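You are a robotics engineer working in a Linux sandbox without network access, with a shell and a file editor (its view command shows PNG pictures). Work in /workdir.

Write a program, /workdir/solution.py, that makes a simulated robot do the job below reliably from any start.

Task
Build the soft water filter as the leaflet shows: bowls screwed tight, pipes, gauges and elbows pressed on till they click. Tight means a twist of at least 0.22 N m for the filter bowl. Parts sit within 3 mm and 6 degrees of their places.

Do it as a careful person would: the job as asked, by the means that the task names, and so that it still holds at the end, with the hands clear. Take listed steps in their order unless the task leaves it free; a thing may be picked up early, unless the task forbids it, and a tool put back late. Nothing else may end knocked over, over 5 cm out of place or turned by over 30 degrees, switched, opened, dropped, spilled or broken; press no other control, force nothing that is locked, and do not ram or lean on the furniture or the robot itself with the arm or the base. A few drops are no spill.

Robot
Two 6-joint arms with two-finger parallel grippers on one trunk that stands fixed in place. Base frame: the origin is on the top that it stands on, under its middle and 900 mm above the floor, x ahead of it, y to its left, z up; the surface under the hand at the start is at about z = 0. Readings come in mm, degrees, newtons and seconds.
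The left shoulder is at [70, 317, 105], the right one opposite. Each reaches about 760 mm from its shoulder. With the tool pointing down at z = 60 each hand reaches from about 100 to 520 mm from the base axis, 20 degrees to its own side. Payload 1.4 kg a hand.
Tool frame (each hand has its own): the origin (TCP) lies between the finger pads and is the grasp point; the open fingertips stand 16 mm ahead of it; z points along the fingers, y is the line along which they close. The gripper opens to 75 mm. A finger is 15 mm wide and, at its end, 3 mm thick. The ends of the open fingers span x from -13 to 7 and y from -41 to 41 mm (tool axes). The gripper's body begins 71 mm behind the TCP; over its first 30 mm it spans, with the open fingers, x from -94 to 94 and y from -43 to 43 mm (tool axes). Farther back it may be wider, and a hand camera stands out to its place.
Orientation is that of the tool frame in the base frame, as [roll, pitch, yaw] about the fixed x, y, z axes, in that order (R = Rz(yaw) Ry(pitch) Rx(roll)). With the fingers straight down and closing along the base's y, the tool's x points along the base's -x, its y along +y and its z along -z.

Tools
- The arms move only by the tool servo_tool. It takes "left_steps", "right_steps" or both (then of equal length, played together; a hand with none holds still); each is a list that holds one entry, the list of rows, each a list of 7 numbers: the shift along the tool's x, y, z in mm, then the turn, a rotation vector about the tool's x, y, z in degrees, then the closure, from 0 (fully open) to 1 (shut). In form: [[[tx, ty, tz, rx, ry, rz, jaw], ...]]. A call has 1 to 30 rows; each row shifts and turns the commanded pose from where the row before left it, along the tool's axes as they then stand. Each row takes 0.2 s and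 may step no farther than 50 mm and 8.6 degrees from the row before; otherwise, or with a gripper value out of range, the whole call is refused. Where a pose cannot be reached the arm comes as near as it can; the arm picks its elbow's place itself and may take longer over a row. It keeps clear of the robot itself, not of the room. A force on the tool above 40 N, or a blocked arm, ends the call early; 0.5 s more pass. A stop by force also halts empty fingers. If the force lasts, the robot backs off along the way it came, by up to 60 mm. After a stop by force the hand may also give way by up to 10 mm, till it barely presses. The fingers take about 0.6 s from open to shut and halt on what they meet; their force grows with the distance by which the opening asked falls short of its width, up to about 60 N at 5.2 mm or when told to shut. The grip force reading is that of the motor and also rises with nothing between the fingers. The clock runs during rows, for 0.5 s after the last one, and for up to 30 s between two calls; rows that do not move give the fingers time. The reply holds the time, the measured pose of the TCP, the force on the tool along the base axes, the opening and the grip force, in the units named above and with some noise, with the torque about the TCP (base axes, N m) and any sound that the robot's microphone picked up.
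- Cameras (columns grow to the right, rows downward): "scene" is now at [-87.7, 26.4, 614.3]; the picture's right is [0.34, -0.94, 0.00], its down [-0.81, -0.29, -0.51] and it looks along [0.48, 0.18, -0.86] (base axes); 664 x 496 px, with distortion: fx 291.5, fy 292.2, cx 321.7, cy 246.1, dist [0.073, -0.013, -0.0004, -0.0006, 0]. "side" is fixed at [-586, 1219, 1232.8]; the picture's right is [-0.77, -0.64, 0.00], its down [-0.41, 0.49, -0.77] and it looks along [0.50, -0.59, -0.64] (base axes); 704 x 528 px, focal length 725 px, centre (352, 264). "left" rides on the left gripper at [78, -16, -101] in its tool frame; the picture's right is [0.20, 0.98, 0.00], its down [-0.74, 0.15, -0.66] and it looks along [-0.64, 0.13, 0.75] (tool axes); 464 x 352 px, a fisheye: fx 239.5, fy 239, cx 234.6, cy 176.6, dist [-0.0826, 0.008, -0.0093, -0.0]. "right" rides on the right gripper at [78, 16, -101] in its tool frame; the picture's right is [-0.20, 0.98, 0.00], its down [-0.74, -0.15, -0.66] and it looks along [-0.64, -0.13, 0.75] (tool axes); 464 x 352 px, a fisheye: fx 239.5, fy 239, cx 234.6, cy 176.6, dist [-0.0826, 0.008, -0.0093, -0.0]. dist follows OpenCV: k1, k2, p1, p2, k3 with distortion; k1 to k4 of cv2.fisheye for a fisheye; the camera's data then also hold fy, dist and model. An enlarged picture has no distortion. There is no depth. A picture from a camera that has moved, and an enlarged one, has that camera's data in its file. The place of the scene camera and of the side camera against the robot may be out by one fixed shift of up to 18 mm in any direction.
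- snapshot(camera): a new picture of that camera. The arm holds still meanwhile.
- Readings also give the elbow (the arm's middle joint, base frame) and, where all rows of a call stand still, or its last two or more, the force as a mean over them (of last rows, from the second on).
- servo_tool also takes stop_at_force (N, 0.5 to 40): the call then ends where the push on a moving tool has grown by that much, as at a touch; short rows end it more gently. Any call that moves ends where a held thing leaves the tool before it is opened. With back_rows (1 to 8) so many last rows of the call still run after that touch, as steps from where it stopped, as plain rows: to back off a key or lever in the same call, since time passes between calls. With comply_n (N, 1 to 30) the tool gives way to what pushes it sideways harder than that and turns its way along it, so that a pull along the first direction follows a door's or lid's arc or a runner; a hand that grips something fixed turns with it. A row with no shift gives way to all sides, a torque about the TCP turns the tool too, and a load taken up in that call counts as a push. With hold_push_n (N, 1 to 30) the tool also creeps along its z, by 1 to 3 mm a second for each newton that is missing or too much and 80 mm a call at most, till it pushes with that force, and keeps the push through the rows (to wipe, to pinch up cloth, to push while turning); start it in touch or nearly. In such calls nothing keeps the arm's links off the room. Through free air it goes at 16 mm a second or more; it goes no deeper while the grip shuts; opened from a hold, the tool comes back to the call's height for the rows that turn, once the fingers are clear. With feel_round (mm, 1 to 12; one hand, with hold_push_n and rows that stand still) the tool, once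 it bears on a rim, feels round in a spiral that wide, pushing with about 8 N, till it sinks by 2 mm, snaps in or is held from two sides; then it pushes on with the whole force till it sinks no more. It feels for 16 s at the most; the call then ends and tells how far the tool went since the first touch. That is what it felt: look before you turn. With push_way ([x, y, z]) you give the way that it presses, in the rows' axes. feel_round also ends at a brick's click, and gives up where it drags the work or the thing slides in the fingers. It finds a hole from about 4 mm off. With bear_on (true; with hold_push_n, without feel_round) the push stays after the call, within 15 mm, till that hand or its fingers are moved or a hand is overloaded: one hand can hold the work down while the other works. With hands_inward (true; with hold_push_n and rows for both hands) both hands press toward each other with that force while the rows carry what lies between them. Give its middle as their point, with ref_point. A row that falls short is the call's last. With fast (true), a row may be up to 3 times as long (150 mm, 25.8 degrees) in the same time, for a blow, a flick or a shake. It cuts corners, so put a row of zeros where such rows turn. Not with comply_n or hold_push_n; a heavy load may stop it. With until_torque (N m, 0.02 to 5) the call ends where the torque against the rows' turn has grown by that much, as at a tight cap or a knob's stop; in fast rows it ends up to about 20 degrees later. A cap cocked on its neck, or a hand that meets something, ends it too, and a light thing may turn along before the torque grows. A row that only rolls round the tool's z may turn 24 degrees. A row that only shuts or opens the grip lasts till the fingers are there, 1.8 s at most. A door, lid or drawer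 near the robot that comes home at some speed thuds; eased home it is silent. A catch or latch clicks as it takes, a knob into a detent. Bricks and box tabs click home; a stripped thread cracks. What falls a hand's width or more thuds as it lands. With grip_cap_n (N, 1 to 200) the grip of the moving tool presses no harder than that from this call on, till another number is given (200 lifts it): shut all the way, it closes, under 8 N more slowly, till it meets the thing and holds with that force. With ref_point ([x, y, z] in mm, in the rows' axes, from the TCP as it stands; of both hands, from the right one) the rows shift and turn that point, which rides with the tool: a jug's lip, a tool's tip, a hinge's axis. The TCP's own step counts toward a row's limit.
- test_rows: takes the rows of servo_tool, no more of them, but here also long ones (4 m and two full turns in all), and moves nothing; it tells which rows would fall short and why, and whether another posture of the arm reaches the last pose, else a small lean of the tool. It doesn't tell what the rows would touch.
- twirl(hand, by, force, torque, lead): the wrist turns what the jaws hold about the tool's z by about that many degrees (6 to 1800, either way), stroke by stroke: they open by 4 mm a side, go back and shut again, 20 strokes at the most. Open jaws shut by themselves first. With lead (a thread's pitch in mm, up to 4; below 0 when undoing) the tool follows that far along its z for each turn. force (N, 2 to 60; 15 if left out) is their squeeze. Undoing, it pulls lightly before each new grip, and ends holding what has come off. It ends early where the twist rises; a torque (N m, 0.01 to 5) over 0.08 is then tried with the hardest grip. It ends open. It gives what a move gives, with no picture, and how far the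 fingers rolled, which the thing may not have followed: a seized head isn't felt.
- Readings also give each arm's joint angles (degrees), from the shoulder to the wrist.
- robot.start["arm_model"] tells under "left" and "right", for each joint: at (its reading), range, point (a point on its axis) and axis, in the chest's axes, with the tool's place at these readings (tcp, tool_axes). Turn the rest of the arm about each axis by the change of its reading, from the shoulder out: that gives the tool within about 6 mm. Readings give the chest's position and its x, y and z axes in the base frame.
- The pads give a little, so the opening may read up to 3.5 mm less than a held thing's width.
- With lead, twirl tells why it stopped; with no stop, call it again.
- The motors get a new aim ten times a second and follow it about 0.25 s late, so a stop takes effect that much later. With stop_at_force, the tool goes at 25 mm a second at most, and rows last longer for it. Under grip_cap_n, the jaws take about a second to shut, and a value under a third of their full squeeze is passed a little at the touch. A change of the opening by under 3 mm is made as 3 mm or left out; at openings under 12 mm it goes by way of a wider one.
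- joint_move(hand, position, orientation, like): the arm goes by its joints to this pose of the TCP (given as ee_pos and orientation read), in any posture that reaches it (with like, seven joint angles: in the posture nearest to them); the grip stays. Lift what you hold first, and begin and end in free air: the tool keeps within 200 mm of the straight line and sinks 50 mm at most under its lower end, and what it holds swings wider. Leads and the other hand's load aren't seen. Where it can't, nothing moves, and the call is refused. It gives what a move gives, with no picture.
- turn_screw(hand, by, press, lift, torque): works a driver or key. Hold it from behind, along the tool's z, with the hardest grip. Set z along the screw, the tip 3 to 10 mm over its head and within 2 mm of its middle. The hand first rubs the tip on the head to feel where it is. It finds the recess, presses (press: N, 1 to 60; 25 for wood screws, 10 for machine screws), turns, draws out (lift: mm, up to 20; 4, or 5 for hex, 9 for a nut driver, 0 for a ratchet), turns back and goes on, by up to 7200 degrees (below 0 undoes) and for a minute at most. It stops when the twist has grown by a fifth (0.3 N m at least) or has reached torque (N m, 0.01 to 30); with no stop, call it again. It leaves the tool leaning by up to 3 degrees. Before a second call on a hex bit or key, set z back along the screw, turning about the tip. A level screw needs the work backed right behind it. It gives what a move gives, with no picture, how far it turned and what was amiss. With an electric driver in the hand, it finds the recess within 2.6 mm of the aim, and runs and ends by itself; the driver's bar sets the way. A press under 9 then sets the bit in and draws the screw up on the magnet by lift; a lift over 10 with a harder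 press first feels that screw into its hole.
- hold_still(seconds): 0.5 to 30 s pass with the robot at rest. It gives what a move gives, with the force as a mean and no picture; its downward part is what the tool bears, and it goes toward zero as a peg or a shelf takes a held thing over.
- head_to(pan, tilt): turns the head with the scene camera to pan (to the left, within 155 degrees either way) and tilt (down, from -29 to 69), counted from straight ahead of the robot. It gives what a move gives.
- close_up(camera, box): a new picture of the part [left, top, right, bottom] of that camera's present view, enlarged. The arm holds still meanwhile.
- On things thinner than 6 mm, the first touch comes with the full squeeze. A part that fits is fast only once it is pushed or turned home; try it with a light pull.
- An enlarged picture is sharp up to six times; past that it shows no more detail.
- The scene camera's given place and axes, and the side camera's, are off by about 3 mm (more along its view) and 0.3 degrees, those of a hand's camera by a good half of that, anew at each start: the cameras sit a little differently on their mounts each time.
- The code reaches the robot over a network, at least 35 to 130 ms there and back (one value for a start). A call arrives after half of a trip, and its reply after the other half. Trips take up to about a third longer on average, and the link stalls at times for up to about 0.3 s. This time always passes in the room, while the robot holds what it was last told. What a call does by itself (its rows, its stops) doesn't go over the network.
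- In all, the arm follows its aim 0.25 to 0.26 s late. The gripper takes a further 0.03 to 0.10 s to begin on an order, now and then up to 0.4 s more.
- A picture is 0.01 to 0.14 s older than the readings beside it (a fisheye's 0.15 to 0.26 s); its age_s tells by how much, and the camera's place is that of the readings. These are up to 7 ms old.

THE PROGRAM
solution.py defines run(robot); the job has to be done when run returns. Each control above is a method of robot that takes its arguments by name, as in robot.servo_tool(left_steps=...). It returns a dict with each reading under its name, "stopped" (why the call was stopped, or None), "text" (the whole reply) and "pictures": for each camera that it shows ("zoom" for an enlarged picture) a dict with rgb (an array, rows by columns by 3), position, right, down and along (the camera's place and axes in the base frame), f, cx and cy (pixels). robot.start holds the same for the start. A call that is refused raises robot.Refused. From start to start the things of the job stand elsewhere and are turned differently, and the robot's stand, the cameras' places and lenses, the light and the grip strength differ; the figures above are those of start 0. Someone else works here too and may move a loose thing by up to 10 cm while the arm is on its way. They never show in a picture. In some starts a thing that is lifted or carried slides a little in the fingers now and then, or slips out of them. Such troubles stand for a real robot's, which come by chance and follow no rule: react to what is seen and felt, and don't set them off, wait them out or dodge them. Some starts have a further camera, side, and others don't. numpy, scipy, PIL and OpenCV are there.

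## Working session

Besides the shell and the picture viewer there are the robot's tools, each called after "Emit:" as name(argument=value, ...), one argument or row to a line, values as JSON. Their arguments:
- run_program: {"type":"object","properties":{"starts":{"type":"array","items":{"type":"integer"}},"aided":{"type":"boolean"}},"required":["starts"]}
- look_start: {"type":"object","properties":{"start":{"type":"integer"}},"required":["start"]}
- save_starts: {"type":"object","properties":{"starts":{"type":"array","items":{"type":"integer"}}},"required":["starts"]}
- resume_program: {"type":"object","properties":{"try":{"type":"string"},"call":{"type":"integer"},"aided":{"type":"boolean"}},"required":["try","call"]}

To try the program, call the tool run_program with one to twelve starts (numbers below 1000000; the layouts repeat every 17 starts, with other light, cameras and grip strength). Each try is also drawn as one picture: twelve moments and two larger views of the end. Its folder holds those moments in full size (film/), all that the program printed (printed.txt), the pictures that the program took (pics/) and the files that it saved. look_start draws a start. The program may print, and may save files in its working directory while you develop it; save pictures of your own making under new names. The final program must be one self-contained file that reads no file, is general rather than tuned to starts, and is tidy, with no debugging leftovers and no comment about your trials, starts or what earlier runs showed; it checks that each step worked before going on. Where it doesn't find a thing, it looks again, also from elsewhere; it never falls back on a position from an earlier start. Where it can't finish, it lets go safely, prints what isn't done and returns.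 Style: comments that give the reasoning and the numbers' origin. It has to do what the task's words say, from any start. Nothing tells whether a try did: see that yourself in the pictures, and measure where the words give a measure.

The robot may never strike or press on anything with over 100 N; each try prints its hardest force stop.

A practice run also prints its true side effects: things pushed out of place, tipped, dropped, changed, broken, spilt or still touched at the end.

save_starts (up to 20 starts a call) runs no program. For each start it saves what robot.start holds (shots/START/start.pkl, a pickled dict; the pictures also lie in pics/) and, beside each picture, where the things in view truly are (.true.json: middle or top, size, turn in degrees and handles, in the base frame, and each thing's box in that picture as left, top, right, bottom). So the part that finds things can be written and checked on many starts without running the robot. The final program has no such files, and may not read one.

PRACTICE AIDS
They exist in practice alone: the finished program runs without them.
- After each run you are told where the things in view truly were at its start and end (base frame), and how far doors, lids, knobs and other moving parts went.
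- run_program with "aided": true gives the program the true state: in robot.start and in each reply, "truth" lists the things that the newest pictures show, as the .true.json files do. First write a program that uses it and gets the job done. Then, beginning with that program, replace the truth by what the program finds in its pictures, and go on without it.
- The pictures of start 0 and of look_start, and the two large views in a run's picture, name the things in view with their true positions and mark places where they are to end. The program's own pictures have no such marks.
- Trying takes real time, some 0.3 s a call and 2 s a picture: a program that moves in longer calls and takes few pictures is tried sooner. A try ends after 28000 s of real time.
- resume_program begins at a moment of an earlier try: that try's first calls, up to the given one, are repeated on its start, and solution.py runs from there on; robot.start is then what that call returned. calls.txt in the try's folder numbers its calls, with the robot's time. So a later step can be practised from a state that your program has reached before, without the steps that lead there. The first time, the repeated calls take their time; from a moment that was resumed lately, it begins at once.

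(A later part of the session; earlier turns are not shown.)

```bash
cd /workdir; cat dev/src/e_bench.py
```

```text
# ---------------------------------------------------------------------------
# The bench: what is where
# ---------------------------------------------------------------------------

class Seat:
    """A part's place on the block; `entry` is the height at which its mouth meets its guide."""

    def __init__(self, name, kind, place, entry, spin=0):
        self.name, self.kind, self.entry = name, kind, entry
        self.local = pose(place, turn(spin * UP))
        # Push fits take 6 to 30 N; rings, cartridges and bowls only have to be set down.
        self.force = 0 if kind in ("ring", "bowl") or kind.endswith("cartridge") else 32
        self.part = self.plan = None
        self.fast = False  # whether the part has clicked home or is screwed tight
        self.done, self.twists, self.tries, self.cost = False, [], 0, 0.0
        self.period = SHAPES[kind].period  # the part may be turned by any multiple of this

    def letting_go(self, grip, held):
        """The tool's pose in the seat's frame when the fingers open."""
        return grip.over @ inverse(held)


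class Spot(Seat):
    """A free place on the board, where a part can be put aside.

    lean: how it is to rest there. It is let go `short` degrees from that, and drops the rest.
    """

    def __init__(self, kind, local, cost, lean=0, short=0, period=0):
        super().__init__("free spot", kind, (0, 0, 0), 0)
        self.local, self.cost, self.force, self.period = local, cost, 0, period
        self.rest, self.askew = SHAPES[kind].rest(lean), SHAPES[kind].rest(lean + short)

    def letting_go(self, grip, held):
        tool = self.askew @ inverse(held)
        lowest = min(apply(frame, FINGER_SOLIDS[0].points)[:, 2].min() for frame in finger_frames(tool, grip.width + 10))
        return raised(tool, max(0, 1.5 - lowest))  # fingers that pass a ring must not meet the board


THREAD = 7.7  # a bowl that is set on its neck stands this far over its seat


def leaflet():
    """The seats in the leaflet's order. Tall parts go on from the far end, past no neighbours."""
    stages = list(zip(("sediment", "carbon", "resin"), BLOCK.NECKS))
    nipples, stud = BLOCK.NIPPLES, BLOCK.NIPPLE_HEIGHT
    bowl_entry = SHAPES["resin cartridge"].height
    return ([Seat(f"{name} sealing ring", "ring", neck, 7) for name, neck in stages]
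            + [Seat(f"{name} cartridge", f"{name} cartridge", neck, BLOCK.SPIGOT_HEIGHT)
               for name, neck in stages[::-1]]
            + [Seat(f"{name} bowl", "bowl", neck + 5 * UP, bowl_entry - 5) for name, neck in stages[::-1]]
            + [Seat("first link pipe", "link pipe", (nipples[2] + nipples[3]) / 2, stud),
               Seat("second link pipe", "link pipe", (nipples[4] + nipples[5]) / 2, stud),
               Seat("inlet gauge", "gauge", nipples[1], stud),
               Seat("outlet gauge", "gauge", nipples[6], stud),
               Seat("inlet elbow", "inlet elbow", nipples[0], stud),
               Seat("outlet elbow", "outlet elbow", nipples[7], stud, spin=180)])


class Part:
    """A part as it was last seen. resting: it stands level, at a known height.

    One that has fallen or been moved may lean on anything.
    """

    def __init__(self, kind, frame, resting=True):
        self.kind, self.shape, self.frame, self.resting = kind, SHAPES[kind], frame, resting

    @property
    def top(self):
        return apply(self.frame, self.shape.corners)[:, 2].max()

    @property
    def middle(self):
        return apply(self.frame, self.shape.middle)

    @property
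    def lean(self):
        """The nearest of the turns about y at which it can rest."""
        return max((0, *self.shape.leans), key=lambda lean: turn(lean * Y_AXIS)[2] @ self.frame[2, :3])

    @property
    def fallen(self):
        return abs(self.lean) > 45

    def turned(self, step):
        """Its poses when it is turned in steps about the vertical, as far as they look different."""
        centre = pose(apply(self.frame, self.shape.fallen_look[1].mean(0)) if self.lean else self.frame[:3, 3])
        period = 360 if self.lean % 180 else self.shape.period
        return [spun(centre, spin) @ inverse(centre) @ self.frame for spin in range(0, period or 1, step)]

    def leeway(self, shift, spin):
        """The covariance of its pose, when its middle is known to within a shift."""
        if self.resting:
            return spread(shift, 0.8, 0.5, spin)
        carried = lever(self.frame[:3, 3] - self.middle)
        return carried @ spread(shift, shift, 2 * shift, spin) @ carried.T

    def move_to(self, seen):
        """Takes over a measured pose. A tilt of under 4 degrees from a way to rest is taken for noise."""
        level = facing(seen) @ turn(self.lean * Y_AXIS)
        self.frame = seen
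        if self.resting or np.linalg.norm(angle_vector(level.T @ seen[:3, :3])) < 4:
            self.frame = pose(self.middle - level @ self.shape.middle, level)


class Bench:
    """The block, the parts found so far and the two arms. Its frame is the scene camera's, made level."""

    def __init__(self, robot):
        self.robot, self.seats, self.parts, self.racks = robot, leaflet(), [], []
        self.arms = [Arm(robot, side) for side in ("left", "right")]
        self.block = self.scene = self.area = self.kit = self.last_lost = None
        self.pegs = []  # where the push-fit parts stood at first
        self.block_astray = self.block_checked = False
        self.scene_error, self.scene_balance = np.eye(4), np.ones(3)

    @property
    def board(self):
        return self.block[2, 3] - BLOCK.THICKNESS

    @property
    def begun(self):
        """Whether stock has been taken; until then, no part can have fallen."""
        return self.area is not None

    def place_of(self, seat):
        return self.block @ seat.local

    def loose(self, kind=None):
        """The parts that are neither held nor on their seats."""
        busy = [seat.part for seat in self.seats] + [arm.part for arm in self.arms]
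        return [part for part in self.parts if part not in busy and kind in (None, part.kind)]

    def missing(self, kind):
        return sum(seat.kind == kind for seat in self.seats) - sum(part.kind == kind for part in self.parts)

    def forget(self, part):
        self.parts.remove(part)
        self.last_lost = part
        for seat in self.seats:
            if seat.part is part:
                seat.part, seat.fast, seat.done = None, False, False

    def mark_area(self):
        """Notes the kit's outline, under which the board is sure to lie, and that with the arms' feet."""
        self.pegs = [part.middle for seat in self.seats if seat.force for part in self.loose(seat.kind)]
        points = [apply(self.block, BLOCK.slab.points)]
        points += [apply(part.frame, part.shape.corners) for part in self.parts]
        feet = [arm.base + 150 * circle(8) for arm in self.arms]
        self.kit, self.area = (ConvexHull(np.vstack(group)[:, :2]).equations for group in (points, points + feet))

    def spots(self, part, seat):
        """Where a part could stand meanwhile: roomy places that are handy for the seat's nearer arm."""
        base = min((arm.base for arm in self.arms), key=lambda base: np.linalg.norm(base - self.place_of(seat)[:3, 3]))
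        things = np.vstack([apply(self.block, BLOCK.skin), *self.pegs, *(apply(rack, RACK) for rack in self.racks),
                            *(apply(other.frame, other.shape.skin) for other in self.parts if other is not part)])
        spots = []
        for x, y in itertools.product(range(-120, 150, 30), range(-450, 451, 30)):
            local = pose((x, y, -BLOCK.THICKNESS))
            place = (self.block @ local)[:3, 3]
            if not self.over_block(place) and outside(self.kit, place) < -30:
                room = np.linalg.norm((things - place)[:, :2], axis=1).min()
                if room > (65 if part.fallen else 45):  # a bowl, with 15 mm to spare
                    cost = ((np.linalg.norm(place - base) - 320) / 80) ** 2 + (max(0, 80 - room) / 25) ** 2
                    spots.append(Spot(part.kind, local, cost))
        return sorted(spots, key=lambda spot: spot.cost)

    def bodies(self, without=None):
        """All that may hide a thing, as (pose, solids) pairs."""
        result = [] if without is BLOCK else [(self.block, BLOCK.solids)]
        for arm in self.arms:
            result += finger_solids(arm.tool, arm.width + 1)
            if arm.part:
                arm.part.frame = arm.tool @ arm.held
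        return result + [(part.frame, part.shape.solids) for part in self.parts
                         if part is not without and part.shape.opaque]

    # ----- the scene camera

    def scene_view(self, points=None, border=0.0):
        picture = take_picture(self.robot, "scene", self.scene, points, border)
        view = View(picture, self.scene_error @ camera_pose(picture), self.scene_balance)
        if points is None:
            self.scene = view
        return view

    def find_block(self):
        """Seeks the block all over the scene picture. Gives its pose, or None."""
        view = self.scene_view()
        # Its top lies about 40 mm over the surface that the robot stands on.
        rests = [pose(40 * UP, turn(angle * UP)) for angle in range(-90, 90, 6)]
        spots = Ground(view, (50, -650), (750, 800), cell=5).spots("white", BLOCK.core, rests, 300)[:6]
        guesses = [spun(spot, flip) for spot in spots for flip in (0, 180)] + [self.block] * self.begun
        fits = [Fit(view, BLOCK, guess, spread(10, 8, 0.3, 3), self.riders(guess)) for guess in guesses]
        best = max(fits, key=lambda fit: fit.support * fit.seen, default=None)
        if best is None or best.support < 0.65:
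            return None
        near = self.scene_view(apply(best.frame, BLOCK.slab.points), 15)
        fit = Fit(near, BLOCK, best.frame, spread(3, 4, 0.3, 1), self.riders(best.frame))
        self.scene_balance = white_balance(near, fit.frame, fit.bodies)
        return fit.frame if fit.support > 0.6 else None

    def riders(self, block):
        """What sits on the block and hides it, if the block has this pose."""
        return [(block @ inverse(self.block) @ seat.part.frame, seat.part.shape.solids)
                for seat in self.seats if seat.part and seat.part.shape.opaque]

    def anchor(self, seen):
        """Fixes the bench's frame: the block is level, whatever tilt the scene camera gave it.

        If the block is later found elsewhere, what sits on it goes along.
        """
        block = pose(seen[:3, 3], turn(heading(seen[:3, 0]) * UP))
        if self.block is None:
            self.block, self.scene_error = block, block @ inverse(seen)
        elif np.abs(difference(block, self.block)[[0, 1, 5]] * (1, 1, 3)).max() > 3:
            block[2, 3] = self.block[2, 3]
            for seat in self.seats:
                if seat.part:
                    seat.part.frame = block @ inverse(self.block) @ seat.part.frame
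            for arm in self.arms:
                arm.covariance[Arm.BASE, Arm.BASE] += spread(3, 0, 0, 0.3)
            self.block = block

    # ----- the hand cameras

    def sight_block(self, arm, vital=True):
        """Corrects the arm by a picture of the block. Gives the view in which it showed, or None.

        vital: the hand is about to work on the block, so it must not be missing from a clear view.
        """
        if not View(arm.lens, arm.tool @ arm.mount).shows(apply(self.block, BLOCK.NIPPLES + BLOCK.NECKS)).any():
            return None
        view = arm.view()
        doubt = arm.doubt(self.block[:3, 3]) + spread(0.5, 0.5, 0.1, 0.2)
        for widening in (1, 2, 4, 8):
            fit = Fit(view, BLOCK, self.block, widening * doubt, self.bodies(BLOCK))
            trace("  block", arm.side, lever(arm.tool[:3, 3] - self.block[:3, 3]) @ difference(fit.frame, self.block), fit)
            if fit.support > 0.75 and fit.count > 20 * widening:
                # A calibrated arm errs by up to 3 mm and 0.4 degrees; for more, the head has to look.
                off = lever((arm.tool - self.block)[:3, 3]) @ difference(fit.frame, self.block)
                if vital and not self.block_checked and max(np.linalg.norm(off[:2]) / 4.5, abs(off[5]) / 0.8) > 1:
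                    break
                self.block_checked &= not vital
                arm.learn(fit, self.block)
                return View(view.picture, arm.tool @ arm.mount, arm.balance)
            if fit.seen < 0.15:
                return None
        if vital:
            self.block_astray = True
            raise Trouble("the block is not where it was")
        return None

    def close_view(self, arm, part, border=8.0):
        return arm.view(apply(part.frame, part.shape.corners), border)

    # ----- finding parts

    def rests(self, kind, lean, on_block):
        """The poses in which a part may rest at a lean, with its middle over the origin."""
        shape = SHAPES[kind]
        spins = range(0, 360 if lean % 180 else shape.period or 1, 20)
        heights = (BLOCK.THICKNESS,) if on_block else (0, RACK_HEIGHT) if kind == "ring" else (0,)
        return [spun(pose((self.board + height) * UP, self.block[:3, :3]), spin) @ shape.rest(lean)
                for height in heights for spin in spins]

    def candidates(self, view):
        """The missing parts that the view may show, as (rating, part)."""
        ground = Ground(view, self.block[:2, 3] - (240, 620), self.block[:2, 3] + (260, 620))
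        found = []
        for kind in filter(self.missing, SHAPES):
            shape = SHAPES[kind]
            ways = itertools.product((0, *shape.leans), (False, True)) if self.begun else [(0, False)]
            for lean, on_block in ways:
                colour, core = shape.fallen_look if lean else shape.look
                spots = ground.spots(colour, core, self.rests(kind, lean, on_block), 3 * shape.radius)
                parts = [Part(kind, spot, resting=not self.begun) for spot in spots]
                parts = [part for part in parts if not self.taken(part)
                         and (self.over_block(part.middle) if on_block else self.grounded(part, view))]
                found += [self.rated(part, view) for part in parts[:self.missing(kind) + 2]]
        return found

    def rated(self, part, view):
        """How well the view bears out a supposed part, and the part as it fits best."""
        bodies, rated = self.bodies(), []
        for frame in part.turned(30):  # its colour tells little about which way it points
            guess = Part(part.kind, frame, part.resting)
            leeway = guess.leeway(3, 10) + spread(0, 3 if part.kind == "ring" else 0.6, 0.5, 0)
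            fit = Fit(view, part.shape, frame, leeway, bodies)
            trace("  try", part.kind, part.lean, fit.frame[:3, 3], fit, level=2)
            guess.move_to(fit.frame)
            # A lying part has more ways to fit by chance, so it has to make the better case.
            rated.append((fit.quality * min(1, fit.seen / 0.8) ** 0.5 * (0.88 if part.lean else 1), guess))
        return max(rated, key=lambda item: item[0])

    def admit(self, found):
        """Adds the supposed parts that are well borne out, the clearest first."""
        for rating, part in sorted(found, key=lambda item: -item[0]):
            if rating > 0.5 and self.missing(part.kind) and not self.taken(part):
                self.parts.append(part)
                trace("  found", part.kind, part.middle, part.lean, heading(part.frame[:3, 1]) - 90, tilt(part.frame), round(rating, 2))
                if not part.resting and not part.fallen:
                    self.lodge(part)

    def lodge(self, part):
        """Tells what an upright stray is on: the very seat that it was bound for, or a level surface."""
        for seat in self.seats:
            near = np.linalg.norm((part.frame - self.place_of(seat))[:2, 3]) < 15
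            if near and seat.plan and not seat.part and seat.kind == part.kind:
                seat.part = part
        height = part.frame[2, 3] - (self.block[2, 3] if self.over_block(part.middle) else self.board)
        if tilt(part.frame) < 1 and abs(height) < 4:
            part.frame, part.resting = raised(part.frame, -height), True

    def over_block(self, point):
        return BLOCK.slab.distance(apply(inverse(self.block), point) * (1, 1, 0) - UP) < 0

    def grounded(self, part, view):
        """Whether the board shows round a supposed part, as it doesn't round a picture on the leaflet."""
        points = (part.shape.radius + 6) * circle(24) + (*part.middle[:2], self.board)
        points = points[view.shows(points)]
        return len(points) > 6 and likeness(sample(view.image, view.project(points)[None]), "board").mean() > 0.3

    def taken(self, part):
        """Whether a supposed part is a known one, or would overlap one or the block."""
        if any(np.linalg.norm(other.middle - part.middle) < 15 for other in self.parts if other.kind == part.kind):
            return True
        core = apply(part.frame, part.shape.look[1])
        for frame, solids in [(self.block, [BLOCK.slab])] + [(p.frame, p.shape.solids) for p in self.parts]:
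            local = apply(inverse(frame), np.vstack([core, core.mean(0)]))
            if min(solid.distance(local).min() for solid in solids) < -1:
                return True
        return False

    def scan_scene(self):
        """Looks over the bench in three overlapping close-ups."""
        views = [self.scene_view(self.block[:3, 3] + box((-150, 170), (y - 200, y + 200), (-30, 30)).points)
                 for y in (330, 0, -330)]
        self.admit([item for view in views for item in self.candidates(view)])

    def scan_below(self, arm):
        """Looks below a hand. Its wide view is too coarse to be sure, so each hint gets a close-up."""
        view = arm.view()
        # Along a line of sight flatter than 40 degrees, a small error of the arm shifts a thing far.
        hints = [part for rating, part in self.candidates(view)
                 if rating > 0.3 and unit(view.frame[:3, 3] - part.middle)[2] > 0.64]
        self.admit([self.rated(part, self.close_view(arm, part, 14)) for part in hints])

    def find_rack(self, ring):
        """Tells from a close-up whether a ring lies on a rack, and which way the pale bars run."""
        view = self.scene_view(apply(ring.frame, ring.shape.corners), 12)
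        seen = Fit(view, ring.shape, ring.frame, spread(3, 3, 0.5, 0.01), self.bodies(ring)).frame[:3, 3]
        tops = seen + np.einsum("r,aj->arj", (-31.5, -20.5, 20.5, 31.5), circle(120)[:60])
        pale = np.log(sample(view.image, view.project(tops)).min(-1) + 8)
        # A bar is 8 mm wide: 15 to 21 degrees to either side of it the dark board shows.
        stands_out = sum(np.roll(pale.mean(1), k) - np.roll(pale.mean(1), 6 * np.sign(k) + k) for k in (-1, 1)) / 2
        height = RACK_HEIGHT if stands_out.max() > 0.15 else 0
        ray = seen - view.frame[:3, 3]
        ring.frame = pose(seen + ray * (self.board + height - seen[2]) / ray[2])
        trace("  rack", seen, ring.frame[:3, 3], 3 * stands_out.argmax(), stands_out.max(), np.sort(stands_out)[-12])
        if height:
            self.racks.append(spun(raised(ring.frame, -height), 3 * stands_out.argmax()))


def outside(outline, points):
    """How far points lie beyond a convex outline that is given as half-planes."""
    return (points[..., :2] @ outline[:, :2].T + outline[:, 2]).max()


def white_balance(view, block, bodies):
    """The gains that make the block's top a neutral grey in the view's picture."""
    points = apply(block, BLOCK.core)
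    points = points[view.shows(points) & ~hidden(view.frame[:3, 3], points, bodies)]
    if len(points) < 6:
        return view.balance
    white = np.median(sample(view.image, view.project(points)[None])[0], axis=0) / view.balance
    return white.mean() / white
```

```bash
cd /workdir; cat dev/src/g_steps.py | head -340
```

```text
# ---------------------------------------------------------------------------
# The work
# ---------------------------------------------------------------------------

class Builder:
    HOVER = 14.0  # the fingertips stay this far over things until they are seen close up
    ATTEMPTS = 10  # for each seat
    AWKWARD = 8.0  # a plan that costs more is worth a second grip on the way

    def __init__(self, robot):
        self.robot, self.bench = robot, Bench(robot)

    # ----- getting about

    def travel(self, arm, goal):
        """Takes the hand to a pose (or as near as it gets), with the other hand out of the way."""
        for other in self.bench.arms:
            if other is not arm:
                self.park(other)
        arm.parked = False
        self.go(arm, arm.nearest(goal, None, 0.3, 1.5))

    def go(self, arm, joints):
        arm.follow(Space(self.bench, arm).route(joints), speed=30, pause=3, free=True)

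    def park(self, arm):
        """Folds the arm high over its own foot, turned a little outward."""
        if not arm.parked:
            yaw = 35 * np.sign(arm.base[1])
            joints = arm.nearest(hand_pose(arm.base + turn(yaw * UP) @ (220, 0, 200), yaw, 12), None, 0.3, 3)
            if self.bench.block is None:
                arm.move(raised(arm.tool, max(0, 200 - arm.tool[2, 3])))
                arm.follow([joints])
            else:
                self.go(arm, joints)
            arm.parked = True

    def park_both(self):
        for arm in self.bench.arms:
            self.park(arm)

    def look_from(self, arm, point, height, swing=0, pitch=15):
        """Puts the hand over a point, swung from the heading in which the arm points."""
        self.travel(arm, hand_pose((*point[:2], self.bench.board + height), heading(point - arm.base) + swing, pitch))

    def over(self, tool, part, gap=HOVER):
        """The tool's pose raised till the fingertips, 16 mm ahead, are a gap over the part."""
        top = part.top
        if any(seat.part is part for seat in self.bench.seats):  # a ring lies lower than the spigot
            top = max(top, self.bench.block[2, 3] + BLOCK.SPIGOT_HEIGHT)
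        return raised(tool, top + gap + 16 - tool[2, 3])

    # ----- taking stock

    def locate_block(self):
        bench = self.bench
        self.park_both()
        pan, down = self.robot.start["head pan, tilt"]
        for head in (None, (pan + 25, down), (pan - 25, down), (pan - 55, down), (pan, down - 15)):
            if head:
                self.robot.head_to(pan=head[0], tilt=head[1])
            seen = bench.find_block()
            if seen is not None:
                return bench.anchor(seen)
        raise Trouble("the filter block is not to be seen")

    def calibrate(self, arm):
        """Learns the camera's place from the fingertips, and the arm's errors from the block."""
        bench, good = self.bench, 0
        nearer = unit((arm.base - bench.block[:3, 3]) * (1, 1, 0))
        far = np.linalg.norm((arm.base - bench.block[:3, 3])[:2])
        point = bench.block[:3, 3] + nearer * max(20, far - 400)
        for height, swing, pitch in ((170, 0, 20), (140, 35, 12), (130, -35, 12), (130, 0, 35), (150, 0, 25)):
            self.look_from(arm, point, height, swing, pitch)
            if not good:
                arm.find_mount()
            view = bench.sight_block(arm, vital=False)
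            if view:
                good, arm.balance = good + 1, white_balance(view, bench.block, bench.bodies(BLOCK))
            if good == 4:
                break
        if good < 2:
            raise Trouble(f"the {arm.side} hand's camera does not find the block")

    def search(self):
        """Looks for missing parts with the hands from all over the bench, and at last with the head."""
        bench = self.bench
        points = [bench.block[:3, 3] + (x, y, 0) for y in (330, -330, 120, -120) for x in (-70, 70)]
        if bench.last_lost:
            points.sort(key=lambda point: np.linalg.norm(point - bench.last_lost.middle))
        for swing, point in itertools.product((0, 40, -40), points):
            if not any(map(bench.missing, SHAPES)):
                return
            arm = min(bench.arms, key=lambda arm: np.linalg.norm(arm.base - point))
            self.look_from(arm, point, 170, swing, 10)
            bench.scan_below(arm)
        self.park_both()
        bench.scan_scene()

    def prepare(self):
        bench = self.bench
        self.locate_block()
        bench.scan_scene()
        for ring in bench.loose("ring"):
            bench.find_rack(ring)
        for arm in bench.arms[::-1]:
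            self.calibrate(arm)
        self.search()
        bench.mark_area()

    # ----- picking

    def plan(self, parts, seats, choices):
        """The cheapest way to take one of the parts to one of the seats with one of the grips, or None."""
        bench, plans = self.bench, []
        for arm in bench.arms:
            spaces = {part: Space(bench, arm, part) for part in parts}
            for grip, (part, space) in itertools.product(choices, spaces.items()):
                picks = space.picks(part, grip)
                for seat in seats if picks else ():
                    places = space.places(seat, grip, grip.held)
                    plans += [Plan(arm, part, grip, pick, seat, place) for pick in picks for place in places]
        return min(plans, key=lambda plan: plan.cost, default=None)

    def inspect(self, arm, part, shift):
        """Measures a loose part from close by. One that rests on the board also corrects the arm."""
        bench, shape, expected = self.bench, part.shape, part.frame
        spin = 8 if shape.period or part.fallen else 0.01
        leeway = part.leeway(shift, spin)
        view, bodies = bench.close_view(arm, part, 8 + 2 * shift), bench.bodies(part)
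        doubt = arm.doubt(expected[:3, 3])
        fit = Fit(view, shape, expected, leeway + doubt, bodies)
        if fit.support < 0.9:  # it may be turned or shifted further than was thought
            wide = leeway + spread(6, 0, 0, spin)
            other = best_fit(view, shape, part.turned(30), wide + doubt, bodies)
            trace("  other?", difference(other.frame, expected), other, fit.support)
            if other.support > fit.support + 0.08:
                fit, leeway, expected = other, wide, other.guess
        trace("  inspect", part.kind, difference(fit.frame, part.frame), fit.frame[:3, 3], fit)
        if fit.quality < 0.4 and (fit.support < 0.85 or fit.seen < 0.5):
            bench.forget(part)
            raise Trouble(f"the {part.kind} is not where it was")
        seen, before = inverse(arm.tool) @ fit.frame, part.frame
        arm.learn(fit, expected, leeway)
        part.move_to(arm.tool @ seen)
        if np.abs(difference(part.frame, before) / (12, 12, 12, 5, 5, 20)).max() > 1:
            raise Trouble(f"the {part.kind} lies otherwise than planned for")

    def pick(self, plan):
        bench, arm, part, grip = self.bench, plan.arm, plan.part, plan.grip
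        trace("SEAT", plan.seat.name, arm.side, part.frame[:3, 3], "pitch", grip.pitch, "yaw", heading(plan.pick.tool[:3, 1]) - 90, heading(plan.place.tool[:3, 1]) - 90, "cost", grip.cost, plan.pick.cost, plan.place.cost)
        plan.seat.plan, part.frame = plan, plan.pick.tool @ grip.held
        self.travel(arm, self.over(plan.pick.tool, part))
        arm.set_fingers(grip.width + 16)
        bench.sight_block(arm, vital=False)
        self.inspect(arm, part, 4)
        arm.settle(self.over(part.frame @ grip.frame, part, 2), 2)
        self.inspect(arm, part, 1.5)
        arm.settle(raised(part.frame @ grip.frame, grip.sink), 1)
        if grip.sink:
            arm.move(raised(part.frame @ grip.frame, -grip.sink), 5)
        if not self.grasp(arm, grip):
            bench.forget(part)
            raise Trouble(f"the fingers have missed the {part.kind}")
        arm.part, arm.grip, arm.held, arm.source = part, grip, inverse(arm.tool) @ part.frame, part.frame
        self.see_held(arm)
        arm.move(raised(arm.tool, 20))

    def grasp(self, arm, grip):
        """Shuts the fingers, and tells whether they hold something of the right width."""
        arm.set_fingers(0, grip.force)
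        trace("  gripped", arm.width, arm.reading[arm.side + "_grasp_force"])
        return grip.fits(arm.width)

    def grasp_seated(self, arm, grip):
        if not self.grasp(arm, grip):
            raise Trouble("the fingers have missed")
        arm.grip, arm.held = grip, grip.held

    def see_held(self, arm):
        """Measures how the part sits in the fingers.

        A small swivel hardly shows, so the part is taken to sit as it did, unless the
        picture clearly tells that it has slid.
        """
        part = arm.part
        part.frame = arm.tool @ arm.held
        view, bodies = self.bench.close_view(arm, part, 16), self.bench.bodies(part)
        guess, slack = part.frame, arm.slack(1.2, 4 if part.kind == "ring" else 0.6)
        fit = Fit(view, part.shape, guess, slack, bodies, rough=False)
        if fit.seen < 0.25:  # a neighbour hides it
            return
        if fit.support < 0.9:
            fit = max(fit, Fit(view, part.shape, guess, slack, bodies), key=lambda fit: fit.support)
        if fit.support < 0.9:
            slid = best_fit(view, part.shape, [raised(guess, -drop) for drop in (0, 8, 16, 24)], arm.slack(4, 8), bodies)
            trace("  slid?", part.kind, difference(slid.frame, guess), slid, fit.support)
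            fit = slid if slid.support > fit.support + 0.08 else fit
        trace("  held", part.kind, difference(fit.frame, guess), (inverse(arm.tool) @ fit.frame)[:3, 3], fit)
        if fit.support < 0.5:
            raise Trouble(f"the {part.kind} does not show in the fingers")
        arm.held = inverse(arm.tool) @ fit.frame

    def release(self, arm, play=13):
        if arm.part:
            arm.part.frame = arm.tool @ arm.held
        arm.part = arm.held = None
        arm.set_fingers(arm.width + play)

    # ----- setting on

    def seated_tool(self, seat):
        """The pose of the hand, turned about as planned, at which what it holds is on the seat."""
        plan = seat.plan
        tools = [spun(self.bench.place_of(seat), spin) @ seat.letting_go(plan.grip, plan.arm.held)
                 for spin in range(0, 360, seat.period or 1)]
        return max(tools, key=lambda tool: np.trace(tool[:3, :3].T @ plan.place.tool[:3, :3]))

    def carry(self, seat):
        """Takes the held part to where it hangs well over its seat."""
        arm = seat.plan.arm
        self.travel(arm, raised(self.seated_tool(seat), seat.entry + 22))
        if not arm.grip.fits(arm.width):
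            raise Trouble(f"the {seat.kind} has slipped out")

    def aim(self, seat, height):
        """Brings the held part to a height over its seat, looking till it is there."""
        arm = seat.plan.arm
        for looks in range(4):
            self.see_held(arm)
            self.bench.sight_block(arm)
            goal = self.seated_tool(seat)
            offset = (arm.tool @ arm.held - raised(goal, height) @ arm.held)[:3, 3]
            trace("  offset", offset)
            if np.linalg.norm(offset[:2]) < 0.7 + 0.25 * looks and abs(offset[2]) < 3:
                break
            arm.settle(raised(goal, height))
        return goal

    def lower(self, seat, entry, end):
        """Lowers the held part past the entry of a guide. Where it bears on the rim, tries beside."""
        arm = seat.plan.arm
        # The chamfers catch from about 1 mm off, which is also how well the arm steers.
        for beside in np.vstack([np.zeros((3, 3)), 1.3 * circle(4), 2.3 * circle(6)]):
            goal = self.aim(seat, entry + 3)
            aside = nudged(goal, np.r_[beside, 0, 0, 0])
            if beside.any():
                arm.settle(raised(aside, entry + 2))
            # Aiming 7 mm too low presses with 5 N, under which the hand sinks by 2 mm.
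            arm.move(raised(aside, entry - 7), 5)
            height = (arm.tool - goal)[2, 3]
            trace("  entered", entry, height, arm.reading[arm.side + "_force"])
            if height < entry - 2.5:
                arm.move(raised(goal, end), 8)
                height = (arm.tool - goal)[2, 3]
                trace("  lowered", end, (arm.tool @ arm.held - goal @ arm.held)[:3, 3], arm.reading[arm.side + "_force"])
                if height < end + 4:
                    return goal
            arm.settle(raised(goal, entry + 3), 2)
        raise Trouble(f"the {seat.kind} does not go on")

    def hook(self, seat):
        """Lowers the ring's far side just beyond the neck and draws it back against the neck.

        The side that is held is then clear of the rim, and falls when the fingers open.
        """
        arm = seat.plan.arm
        goal = self.aim(seat, seat.entry + 3)
        beyond = np.r_[unit((goal @ arm.held - goal)[:3, 3] * (1, 1, 0)), 0, 0, 0]
        arm.settle(nudged(goal, 1.5 * beyond), 1, 3)
        trace("  hooked", (arm.tool @ arm.held - goal @ arm.held)[:3, 3], beyond[:2])
        arm.move(nudged(goal, -2.5 * beyond), 3)
        arm.move(arm.tool, 3)  # or the strained arm would spring back as the fingers open
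        trace("  drawn", (arm.tool @ arm.held - goal @ arm.held)[:3, 3])

    def set_on(self, seat):
        """Carries the held part to its seat, sets it on and makes it fast as far as one grip does."""
        arm = seat.plan.arm
        self.carry(seat)
        if seat.kind == "ring":
            self.hook(seat)
        elif seat.kind == "bowl":
            self.lower(seat, seat.entry, THREAD + 3)
            goal = self.aim(seat, THREAD + 3)
        else:
            goal = self.lower(seat, seat.entry, 0)
        seat.part, arm.part = arm.part, None
        seat.part.frame = self.bench.place_of(seat)
        if seat.kind == "bowl":
            seat.part.frame = raised(seat.part.frame, THREAD)
            arm.move(raised(goal, THREAD - 1), 5, 2)
        elif seat.force:
            self.press(seat, goal)
        self.release(arm, 22 if seat.kind == "ring" else 13)  # a near finger would lift the ring again
        arm.move(self.over(arm.tool, seat.part))

    def set_down(self, spot):
        """Carries the held part to a free spot and stands it there."""
        arm, part = spot.plan.arm, spot.plan.arm.part
        self.carry(spot)
        self.see_held(arm)
        self.bench.sight_block(arm)
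        goal = self.seated_tool(spot)
        arm.settle(raised(goal, 5), 2)
        arm.move(raised(goal, -2), 4)
        self.release(arm)
        place = *part.frame[:2, 3], self.bench.board + spot.rest[2, 3]
        part.frame = pose(place, facing(part.frame) @ spot.rest[:3, :3])
        part.resting = not part.fallen
        arm.move(self.over(arm.tool, part))

    def replan(self, arm, seats):
        """A plan that takes the held part, as it now sits in the fingers, to the first seat that can be reached."""
        space = Space(self.bench, arm)
        for seat in seats:
            places = space.places(seat, arm.grip, arm.held)
            if places:
                place = min(places, key=lambda place: place.cost)
                seat.plan = Plan(arm, arm.part, arm.grip, place, seat, place)
                return seat.plan
        return None

    def put_aside(self, arm, seat):
        plan = self.replan(arm, self.bench.spots(arm.part, seat))
        if plan:
            self.set_down(plan.seat)
        else:
            self.put_back(arm)

    def put_back(self, arm):
        """Returns the held part to where it was taken from, which needs no camera."""
        part, goal = arm.part, arm.source @ inverse(arm.held)
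        self.travel(arm, raised(goal, 25))
        arm.move(goal, 5)
        self.release(arm)
        arm.move(self.over(arm.tool, part))

    def shift(self, part, spots, choices):
        """Moves a part to one of the first of the spots that a grip allows. Tells whether it did."""
        spots = iter(spots)
```

```bash
cd /workdir; cat dev/src/g_steps.py | tail -n +341
```

```text
        while batch := list(itertools.islice(spots, 6)):
            plan = self.plan([part], batch, choices)
            if plan:
                self.pick(plan)
                self.set_down(plan.seat)
                return True
        return False

    def lying_spots(self, part, seat):
        """Yields spots, each with a heading, where a lying part could be gripped to stand it up."""
        spaces = [Space(self.bench, arm, part) for arm in self.bench.arms]
        for spot, spin in itertools.product(self.bench.spots(part, seat), range(0, 360, 30)):
            local = spun(spot.local, spin)
            laid = Part(part.kind, self.bench.block @ local @ part.shape.rest(part.lean))
            # The hand leans over the part's top end.
            costs = [pick.cost for grip in turning_grips(laid, [42]) if grip.frame[2, 2] < 0
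                     for space in spaces for pick in space.picks(laid, grip)]
            if costs and min(costs) < 5:
                yield Spot(part.kind, local, spot.cost + min(costs), part.lean, period=360)

    def set_up(self, part, seat):
        """Stands a fallen part up again, a quarter turn at a time.

        Near the board the hand leans only some 40 degrees either way, so the part is let go
        12 degrees short; it would topple from about 25. One that lies awkwardly is first laid anew.
        """
        for _ in range(4):
            if not part.fallen:
                return
            ends = [(90, 12), (-90, -12)] if part.lean == 180 else [(0, 12 * np.sign(part.lean))]
            spots = [Spot(part.kind, spot.local, spot.cost, *end) for spot in self.bench.spots(part, seat) for end in ends]
            if not (self.shift(part, spots, turning_grips(part, (-38, -32, -26, 36, 42, 48)))
                    or self.shift(part, self.lying_spots(part, seat), lying_grips(part))):
                break
        raise Trouble(f"the {part.kind} has fallen over and cannot be stood up")

    def fetch(self, seat):
        """Ends with a part for the seat in a hand, and with a plan for taking it there."""
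        bench = self.bench
        for arm in bench.arms:
            if arm.part:
                if seat.tries % 3 and tilt(arm.source) < 45 and self.replan(arm, [seat]):
                    return
                self.put_aside(arm, seat)
        parts = bench.loose(seat.kind)
        # A part that went astray may lie on the seat itself, so no other one goes there meanwhile.
        if not parts or seat.plan and bench.missing(seat.kind):
            raise Trouble(f"the {seat.kind} is not to be seen")
        # One that leans on something or is on the block would be in the way.
        parts = [part for part in parts if not part.resting or bench.over_block(part.middle)] or parts
        for part in parts:
            self.set_up(part, seat)
        plan = self.plan(parts, [seat], grips(seat.kind))
        if not plan or plan.cost > self.AWKWARD:
            part = plan.part if plan else min(parts, key=lambda part: np.linalg.norm(part.middle - bench.block[:3, 3]))
            if self.shift(part, bench.spots(part, seat), grips(seat.kind)):
                plan = self.plan([part], [seat], grips(seat.kind))
        if not plan:
            raise Trouble(f"no hand can take the {seat.kind} to its seat")
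        self.pick(plan)

    # ----- making fast

    def press(self, seat, goal):
        """Pushes harder step by step till the part clicks."""
        arm = seat.plan.arm
        clicks = arm.clicks
        for force in range(8, seat.force + 1, 4):
            arm.move(goal, 5, force)
            trace("  pressed", force, (arm.tool @ arm.held - goal @ arm.held)[:3, 3], arm.reading[arm.side + "_force"], arm.width)
            seat.fast = arm.clicks > clicks
            if seat.fast:
                break
        arm.move(goal, 5)

    def press_again(self, seat):
        """Takes the best grip there is on a part that has righted itself on its nipples, and presses."""
        bench, part = self.bench, seat.part
        spaces = {arm: Space(bench, arm, part) for arm in bench.arms}
        seat.plan = plan = min([Plan(arm, part, grip, place, seat, place)
                                for arm, grip in itertools.product(bench.arms, grips(seat.kind))
                                for place in spaces[arm].places(seat, grip, grip.held)],
                               key=lambda plan: plan.cost, default=seat.plan)
        arm, tool = plan.arm, plan.place.tool
        self.travel(arm, self.over(tool, part))
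        arm.set_fingers(plan.grip.width + 12)
        bench.sight_block(arm)
        arm.settle(raised(tool, 2), 1)
        self.grasp_seated(arm, plan.grip)
        self.press(seat, tool)
        self.release(arm)
        arm.move(self.over(arm.tool, part))
        return arm

    def circling(self, seat, tool):
        """The poses, 5 degrees apart, through which the hand can go clockwise round the seat."""
        arm, axis, tools = seat.plan.arm, self.bench.place_of(seat), []
        space = Space(self.bench, arm, seat.part)
        for angle in range(5, 161, 5):
            turned = spun(axis, -angle) @ inverse(axis) @ tool
            if not space.option(turned, (SCREW_GRIP.width + 13, SCREW_GRIP.width), 5):
                break
            tools.append(turned)
        return tools

    def stroke(self, seat, start):
        """Turns the gripped bowl on, pressing lightly, till the wrist's way ends or it is tight.

        Once the bowl meets the ring, the twist grows by 0.012 N m a degree. The reading includes
        the wrist's friction, so 0.33 N m are asked beyond what it reads while the bowl runs free.
        """
        arm, tools = seat.plan.arm, self.circling(seat, start)
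        while tools and not seat.fast:
            free = np.median([0.08] + seat.twists)
            count = 1 if arm.twist > free + 0.08 else 3
            path = [arm.joints]
            for tool in tools[:count]:
                path.append(arm.nearest(tool, path[-1]))
            arm.follow(path[1:], 25, arm.stretch(path[-1], 3, arm.held[:3, 3]), pause=1)
            tools = tools[count:]
            if seat.part.frame[2, 3] > self.bench.place_of(seat)[2, 3] + 2.5:
                seat.twists.append(arm.twist)
            seat.fast = arm.twist > free + 0.33
            trace("  twist", len(tools), arm.twist, free, (arm.tool - start)[2, 3], arm.width, level=1 if arm.twist > free + 0.08 else 2)
        arm.move(arm.tool, 5)

    def screw(self, seat):
        """Takes a new grip on the bowl, as far anticlockwise as pays, and turns it on."""
        arm, axis = seat.plan.arm, self.bench.place_of(seat)
        upright = pose((*axis[:2, 3], seat.part.frame[2, 3]), turn(heading(axis[:3, 3] - arm.base) * UP))
        starts = [spun(upright, angle) @ SCREW_GRIP.frame for angle in (80, 60, 40, 20)]
        start = max(starts, key=lambda tool: len(self.circling(seat, tool)))
        arm.set_fingers(SCREW_GRIP.width + 14)
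        if arm.tool[2, 3] < start[2, 3] + 10:  # still round the bowl
            path = [arm.joints]
            for tool in self.circling(seat, raised(start, 2))[::-1]:
                if difference(tool, arm.tool)[5] > 0:
                    path.append(arm.nearest(tool, path[-1]))
            arm.follow(path, 35, pause=0)
        else:
            self.travel(arm, self.over(start, seat.part))
        arm.settle(start, 1)
        self.grasp_seated(arm, SCREW_GRIP)
        self.stroke(seat, start)
        self.release(arm)

    def flatten(self, seat):
        """A ring that hangs askew has its high side on the neck's rim, and a gap at its low side.

        The shut fingers push the low side in, which frees the high side, and then press that down.
        """
        bench, ring = self.bench, seat.part
        place = bench.place_of(seat)[:3, 3]
        frame = pose(place, turn((heading(ring.frame[:3, 2]) - 90) * UP))  # y points to the low side
        start = 39 + np.linalg.norm((ring.frame[:3, 3] - place)[:2])
        # (y, height) of the fingertips, which together are 6 mm thick; the ring's radius is 29.
        stations = [(start, 36), (start, 2.5), (28.5, 2.5), (35, 2.5), (35, 36), (-27, 36), (-27, 22), (-27, 6), (-29, 36)]
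        ways = []
        for arm, yaw, pitch in itertools.product(bench.arms, (0, 180), (0, 8, 15, 22, 30)):
            space = Space(bench, arm, ring)
            tools = [frame @ Grip(height, 2, yaw, pitch, 0, y).frame for y, height in stations]
            options = [space.option(tools[number], (0, 0), 20) for number in (1, 6)]
            if all(options):
                ways.append((sum(option.cost for option in options), arm, tools))
        if not ways:
            raise Trouble("the ring cannot be pressed down")
        _, arm, tools = min(ways, key=lambda way: way[0])
        self.travel(arm, tools[0])
        arm.set_fingers(0, 15)
        bench.sight_block(arm)
        for number, tool in enumerate(tools):
            if number in (2, 7):  # in touch with the ring
                arm.move(tool, 4)
            else:
                arm.settle(tool, 1 if number in (1, 6) else 3)
            trace("  station", number, (arm.tool - tool)[:3, 3], arm.reading[arm.side + "_force"])
        return arm

    def review(self, seat, arm):
        """Measures the part on its seat. Gives its height over it; one that is off it is loose again."""
        bench, part = self.bench, seat.part
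        place, ring = bench.place_of(seat), seat.kind == "ring"
        # A ring may hang with one side on the rim, 16 degrees askew.
        guesses = [nudged(place, np.r_[0, 0, 7.7, 16 * axis]) for axis in circle(6)] if ring else [raised(place, 4)]
        needed = 0.8 if ring else 0.5
        for rise in (0, 30):
            if rise:
                arm.move(raised(arm.tool, rise))
            bench.sight_block(arm)
            view, bodies = bench.close_view(arm, part, 14), bench.bodies(part)
            fit = Fit(view, part.shape, place if ring else part.frame, spread(1, 1.5, 1.5, 3), bodies)
            if fit.support < needed + 0.15:
                askew = best_fit(view, part.shape, guesses, spread(4, 4, 6, 5), bodies)
                trace("  askew?", (askew.frame - place)[:3, 3], tilt(askew.frame), askew, fit.support)
                fit = askew if askew.support > fit.support + 0.05 else fit
            offset = (fit.frame - place)[:3, 3]
            trace("  review", offset, tilt(fit.frame), heading(fit.frame[:3, 0]) - heading(place[:3, 0]), fit)
            if fit.support > needed:
                break
        else:
            if seat.fast:
                return 0
            bench.forget(part)
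            raise Trouble(f"the {part.kind} does not show on its seat")
        part.frame = fit.frame
        if np.linalg.norm(offset[:2]) > (15 if ring else 3.5) and not seat.fast:
            seat.part, part.resting = None, False
            raise Trouble(f"the {part.kind} is beside its seat")
        return offset[2]

    def complete(self, seat):
        """Takes up the work on a seat from whatever state it is in."""
        if not any(arm.part for arm in self.bench.arms):
            self.search()
        if seat.part:
            self.travel(seat.plan.arm, self.over(seat.plan.place.tool, seat.part))
        else:
            self.fetch(seat)
            self.set_on(seat)
        arm = seat.plan.arm
        for rounds_left in range(16 if seat.kind == "bowl" else 3, -1, -1):
            height = self.review(seat, arm)
            seated = height < 2.2 and tilt(seat.part.frame) < 4.5
            if seat.kind == "bowl":
                seat.done = seat.fast = seat.fast and seated
            else:
                seat.done = seat.fast if seat.force else seated
            if seat.done:
                return arm.move(self.over(arm.tool, seat.part))
            if not rounds_left:
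                break
            if seat.kind == "bowl":
                self.screw(seat)
            elif seat.kind == "ring":
                arm = self.flatten(seat)
            elif seat.force:
                arm = self.press_again(seat)
            else:
                break
        seat.part.resting, seat.part = False, None
        raise Trouble(f"the {seat.name} does not sit as it should")

    # ----- the whole job

    def draw_back(self, arm):
        """After trouble the hand rises; it opens first, unless it still carries its part."""
        if arm.part and not self.grasp(arm, arm.grip):
            self.bench.forget(arm.part)
            arm.part = None
        if not arm.parked:
            if not arm.part:
                self.release(arm)
            arm.move(raised(arm.tool, 30))

    def recover(self):
        bench = self.bench
        for arm in bench.arms:
            self.draw_back(arm)
        if bench.block_astray:
            bench.block_astray, bench.block_checked = False, True
            self.locate_block()

    def work_on(self, seat):
        for seat.tries in range(self.ATTEMPTS):
            try:
                if seat.tries:
                    self.recover()
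                return self.complete(seat)
            except Trouble as trouble:
                print(f"{seat.name}: {trouble}")

    def build(self):
        """Works through the leaflet. A step that fails ends the work, since the later ones build on it."""
        self.prepare()
        for seat in self.bench.seats:
            checkpoint(self, seat.name)
            self.work_on(seat)
            if not seat.done:
                break

    def withdraw(self):
        """Leaves the hands empty and clear, however the work has ended."""
        for _, arm in itertools.product(range(3), self.bench.arms):
            try:
                self.draw_back(arm)
                if arm.part:
                    self.put_back(arm)
                self.park(arm)
            except Trouble as trouble:
                print(trouble)


def run(robot):
    builder = Builder(robot)
    try:
        builder.build()
    except Exception as error:  # whatever ends the work, the hands must still let go safely
        print(error)
    builder.withdraw()
    undone = [seat.name for seat in builder.bench.seats if not seat.done]
    print("Not done: " + ", ".join(undone) if undone else "The filter is built.")
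```

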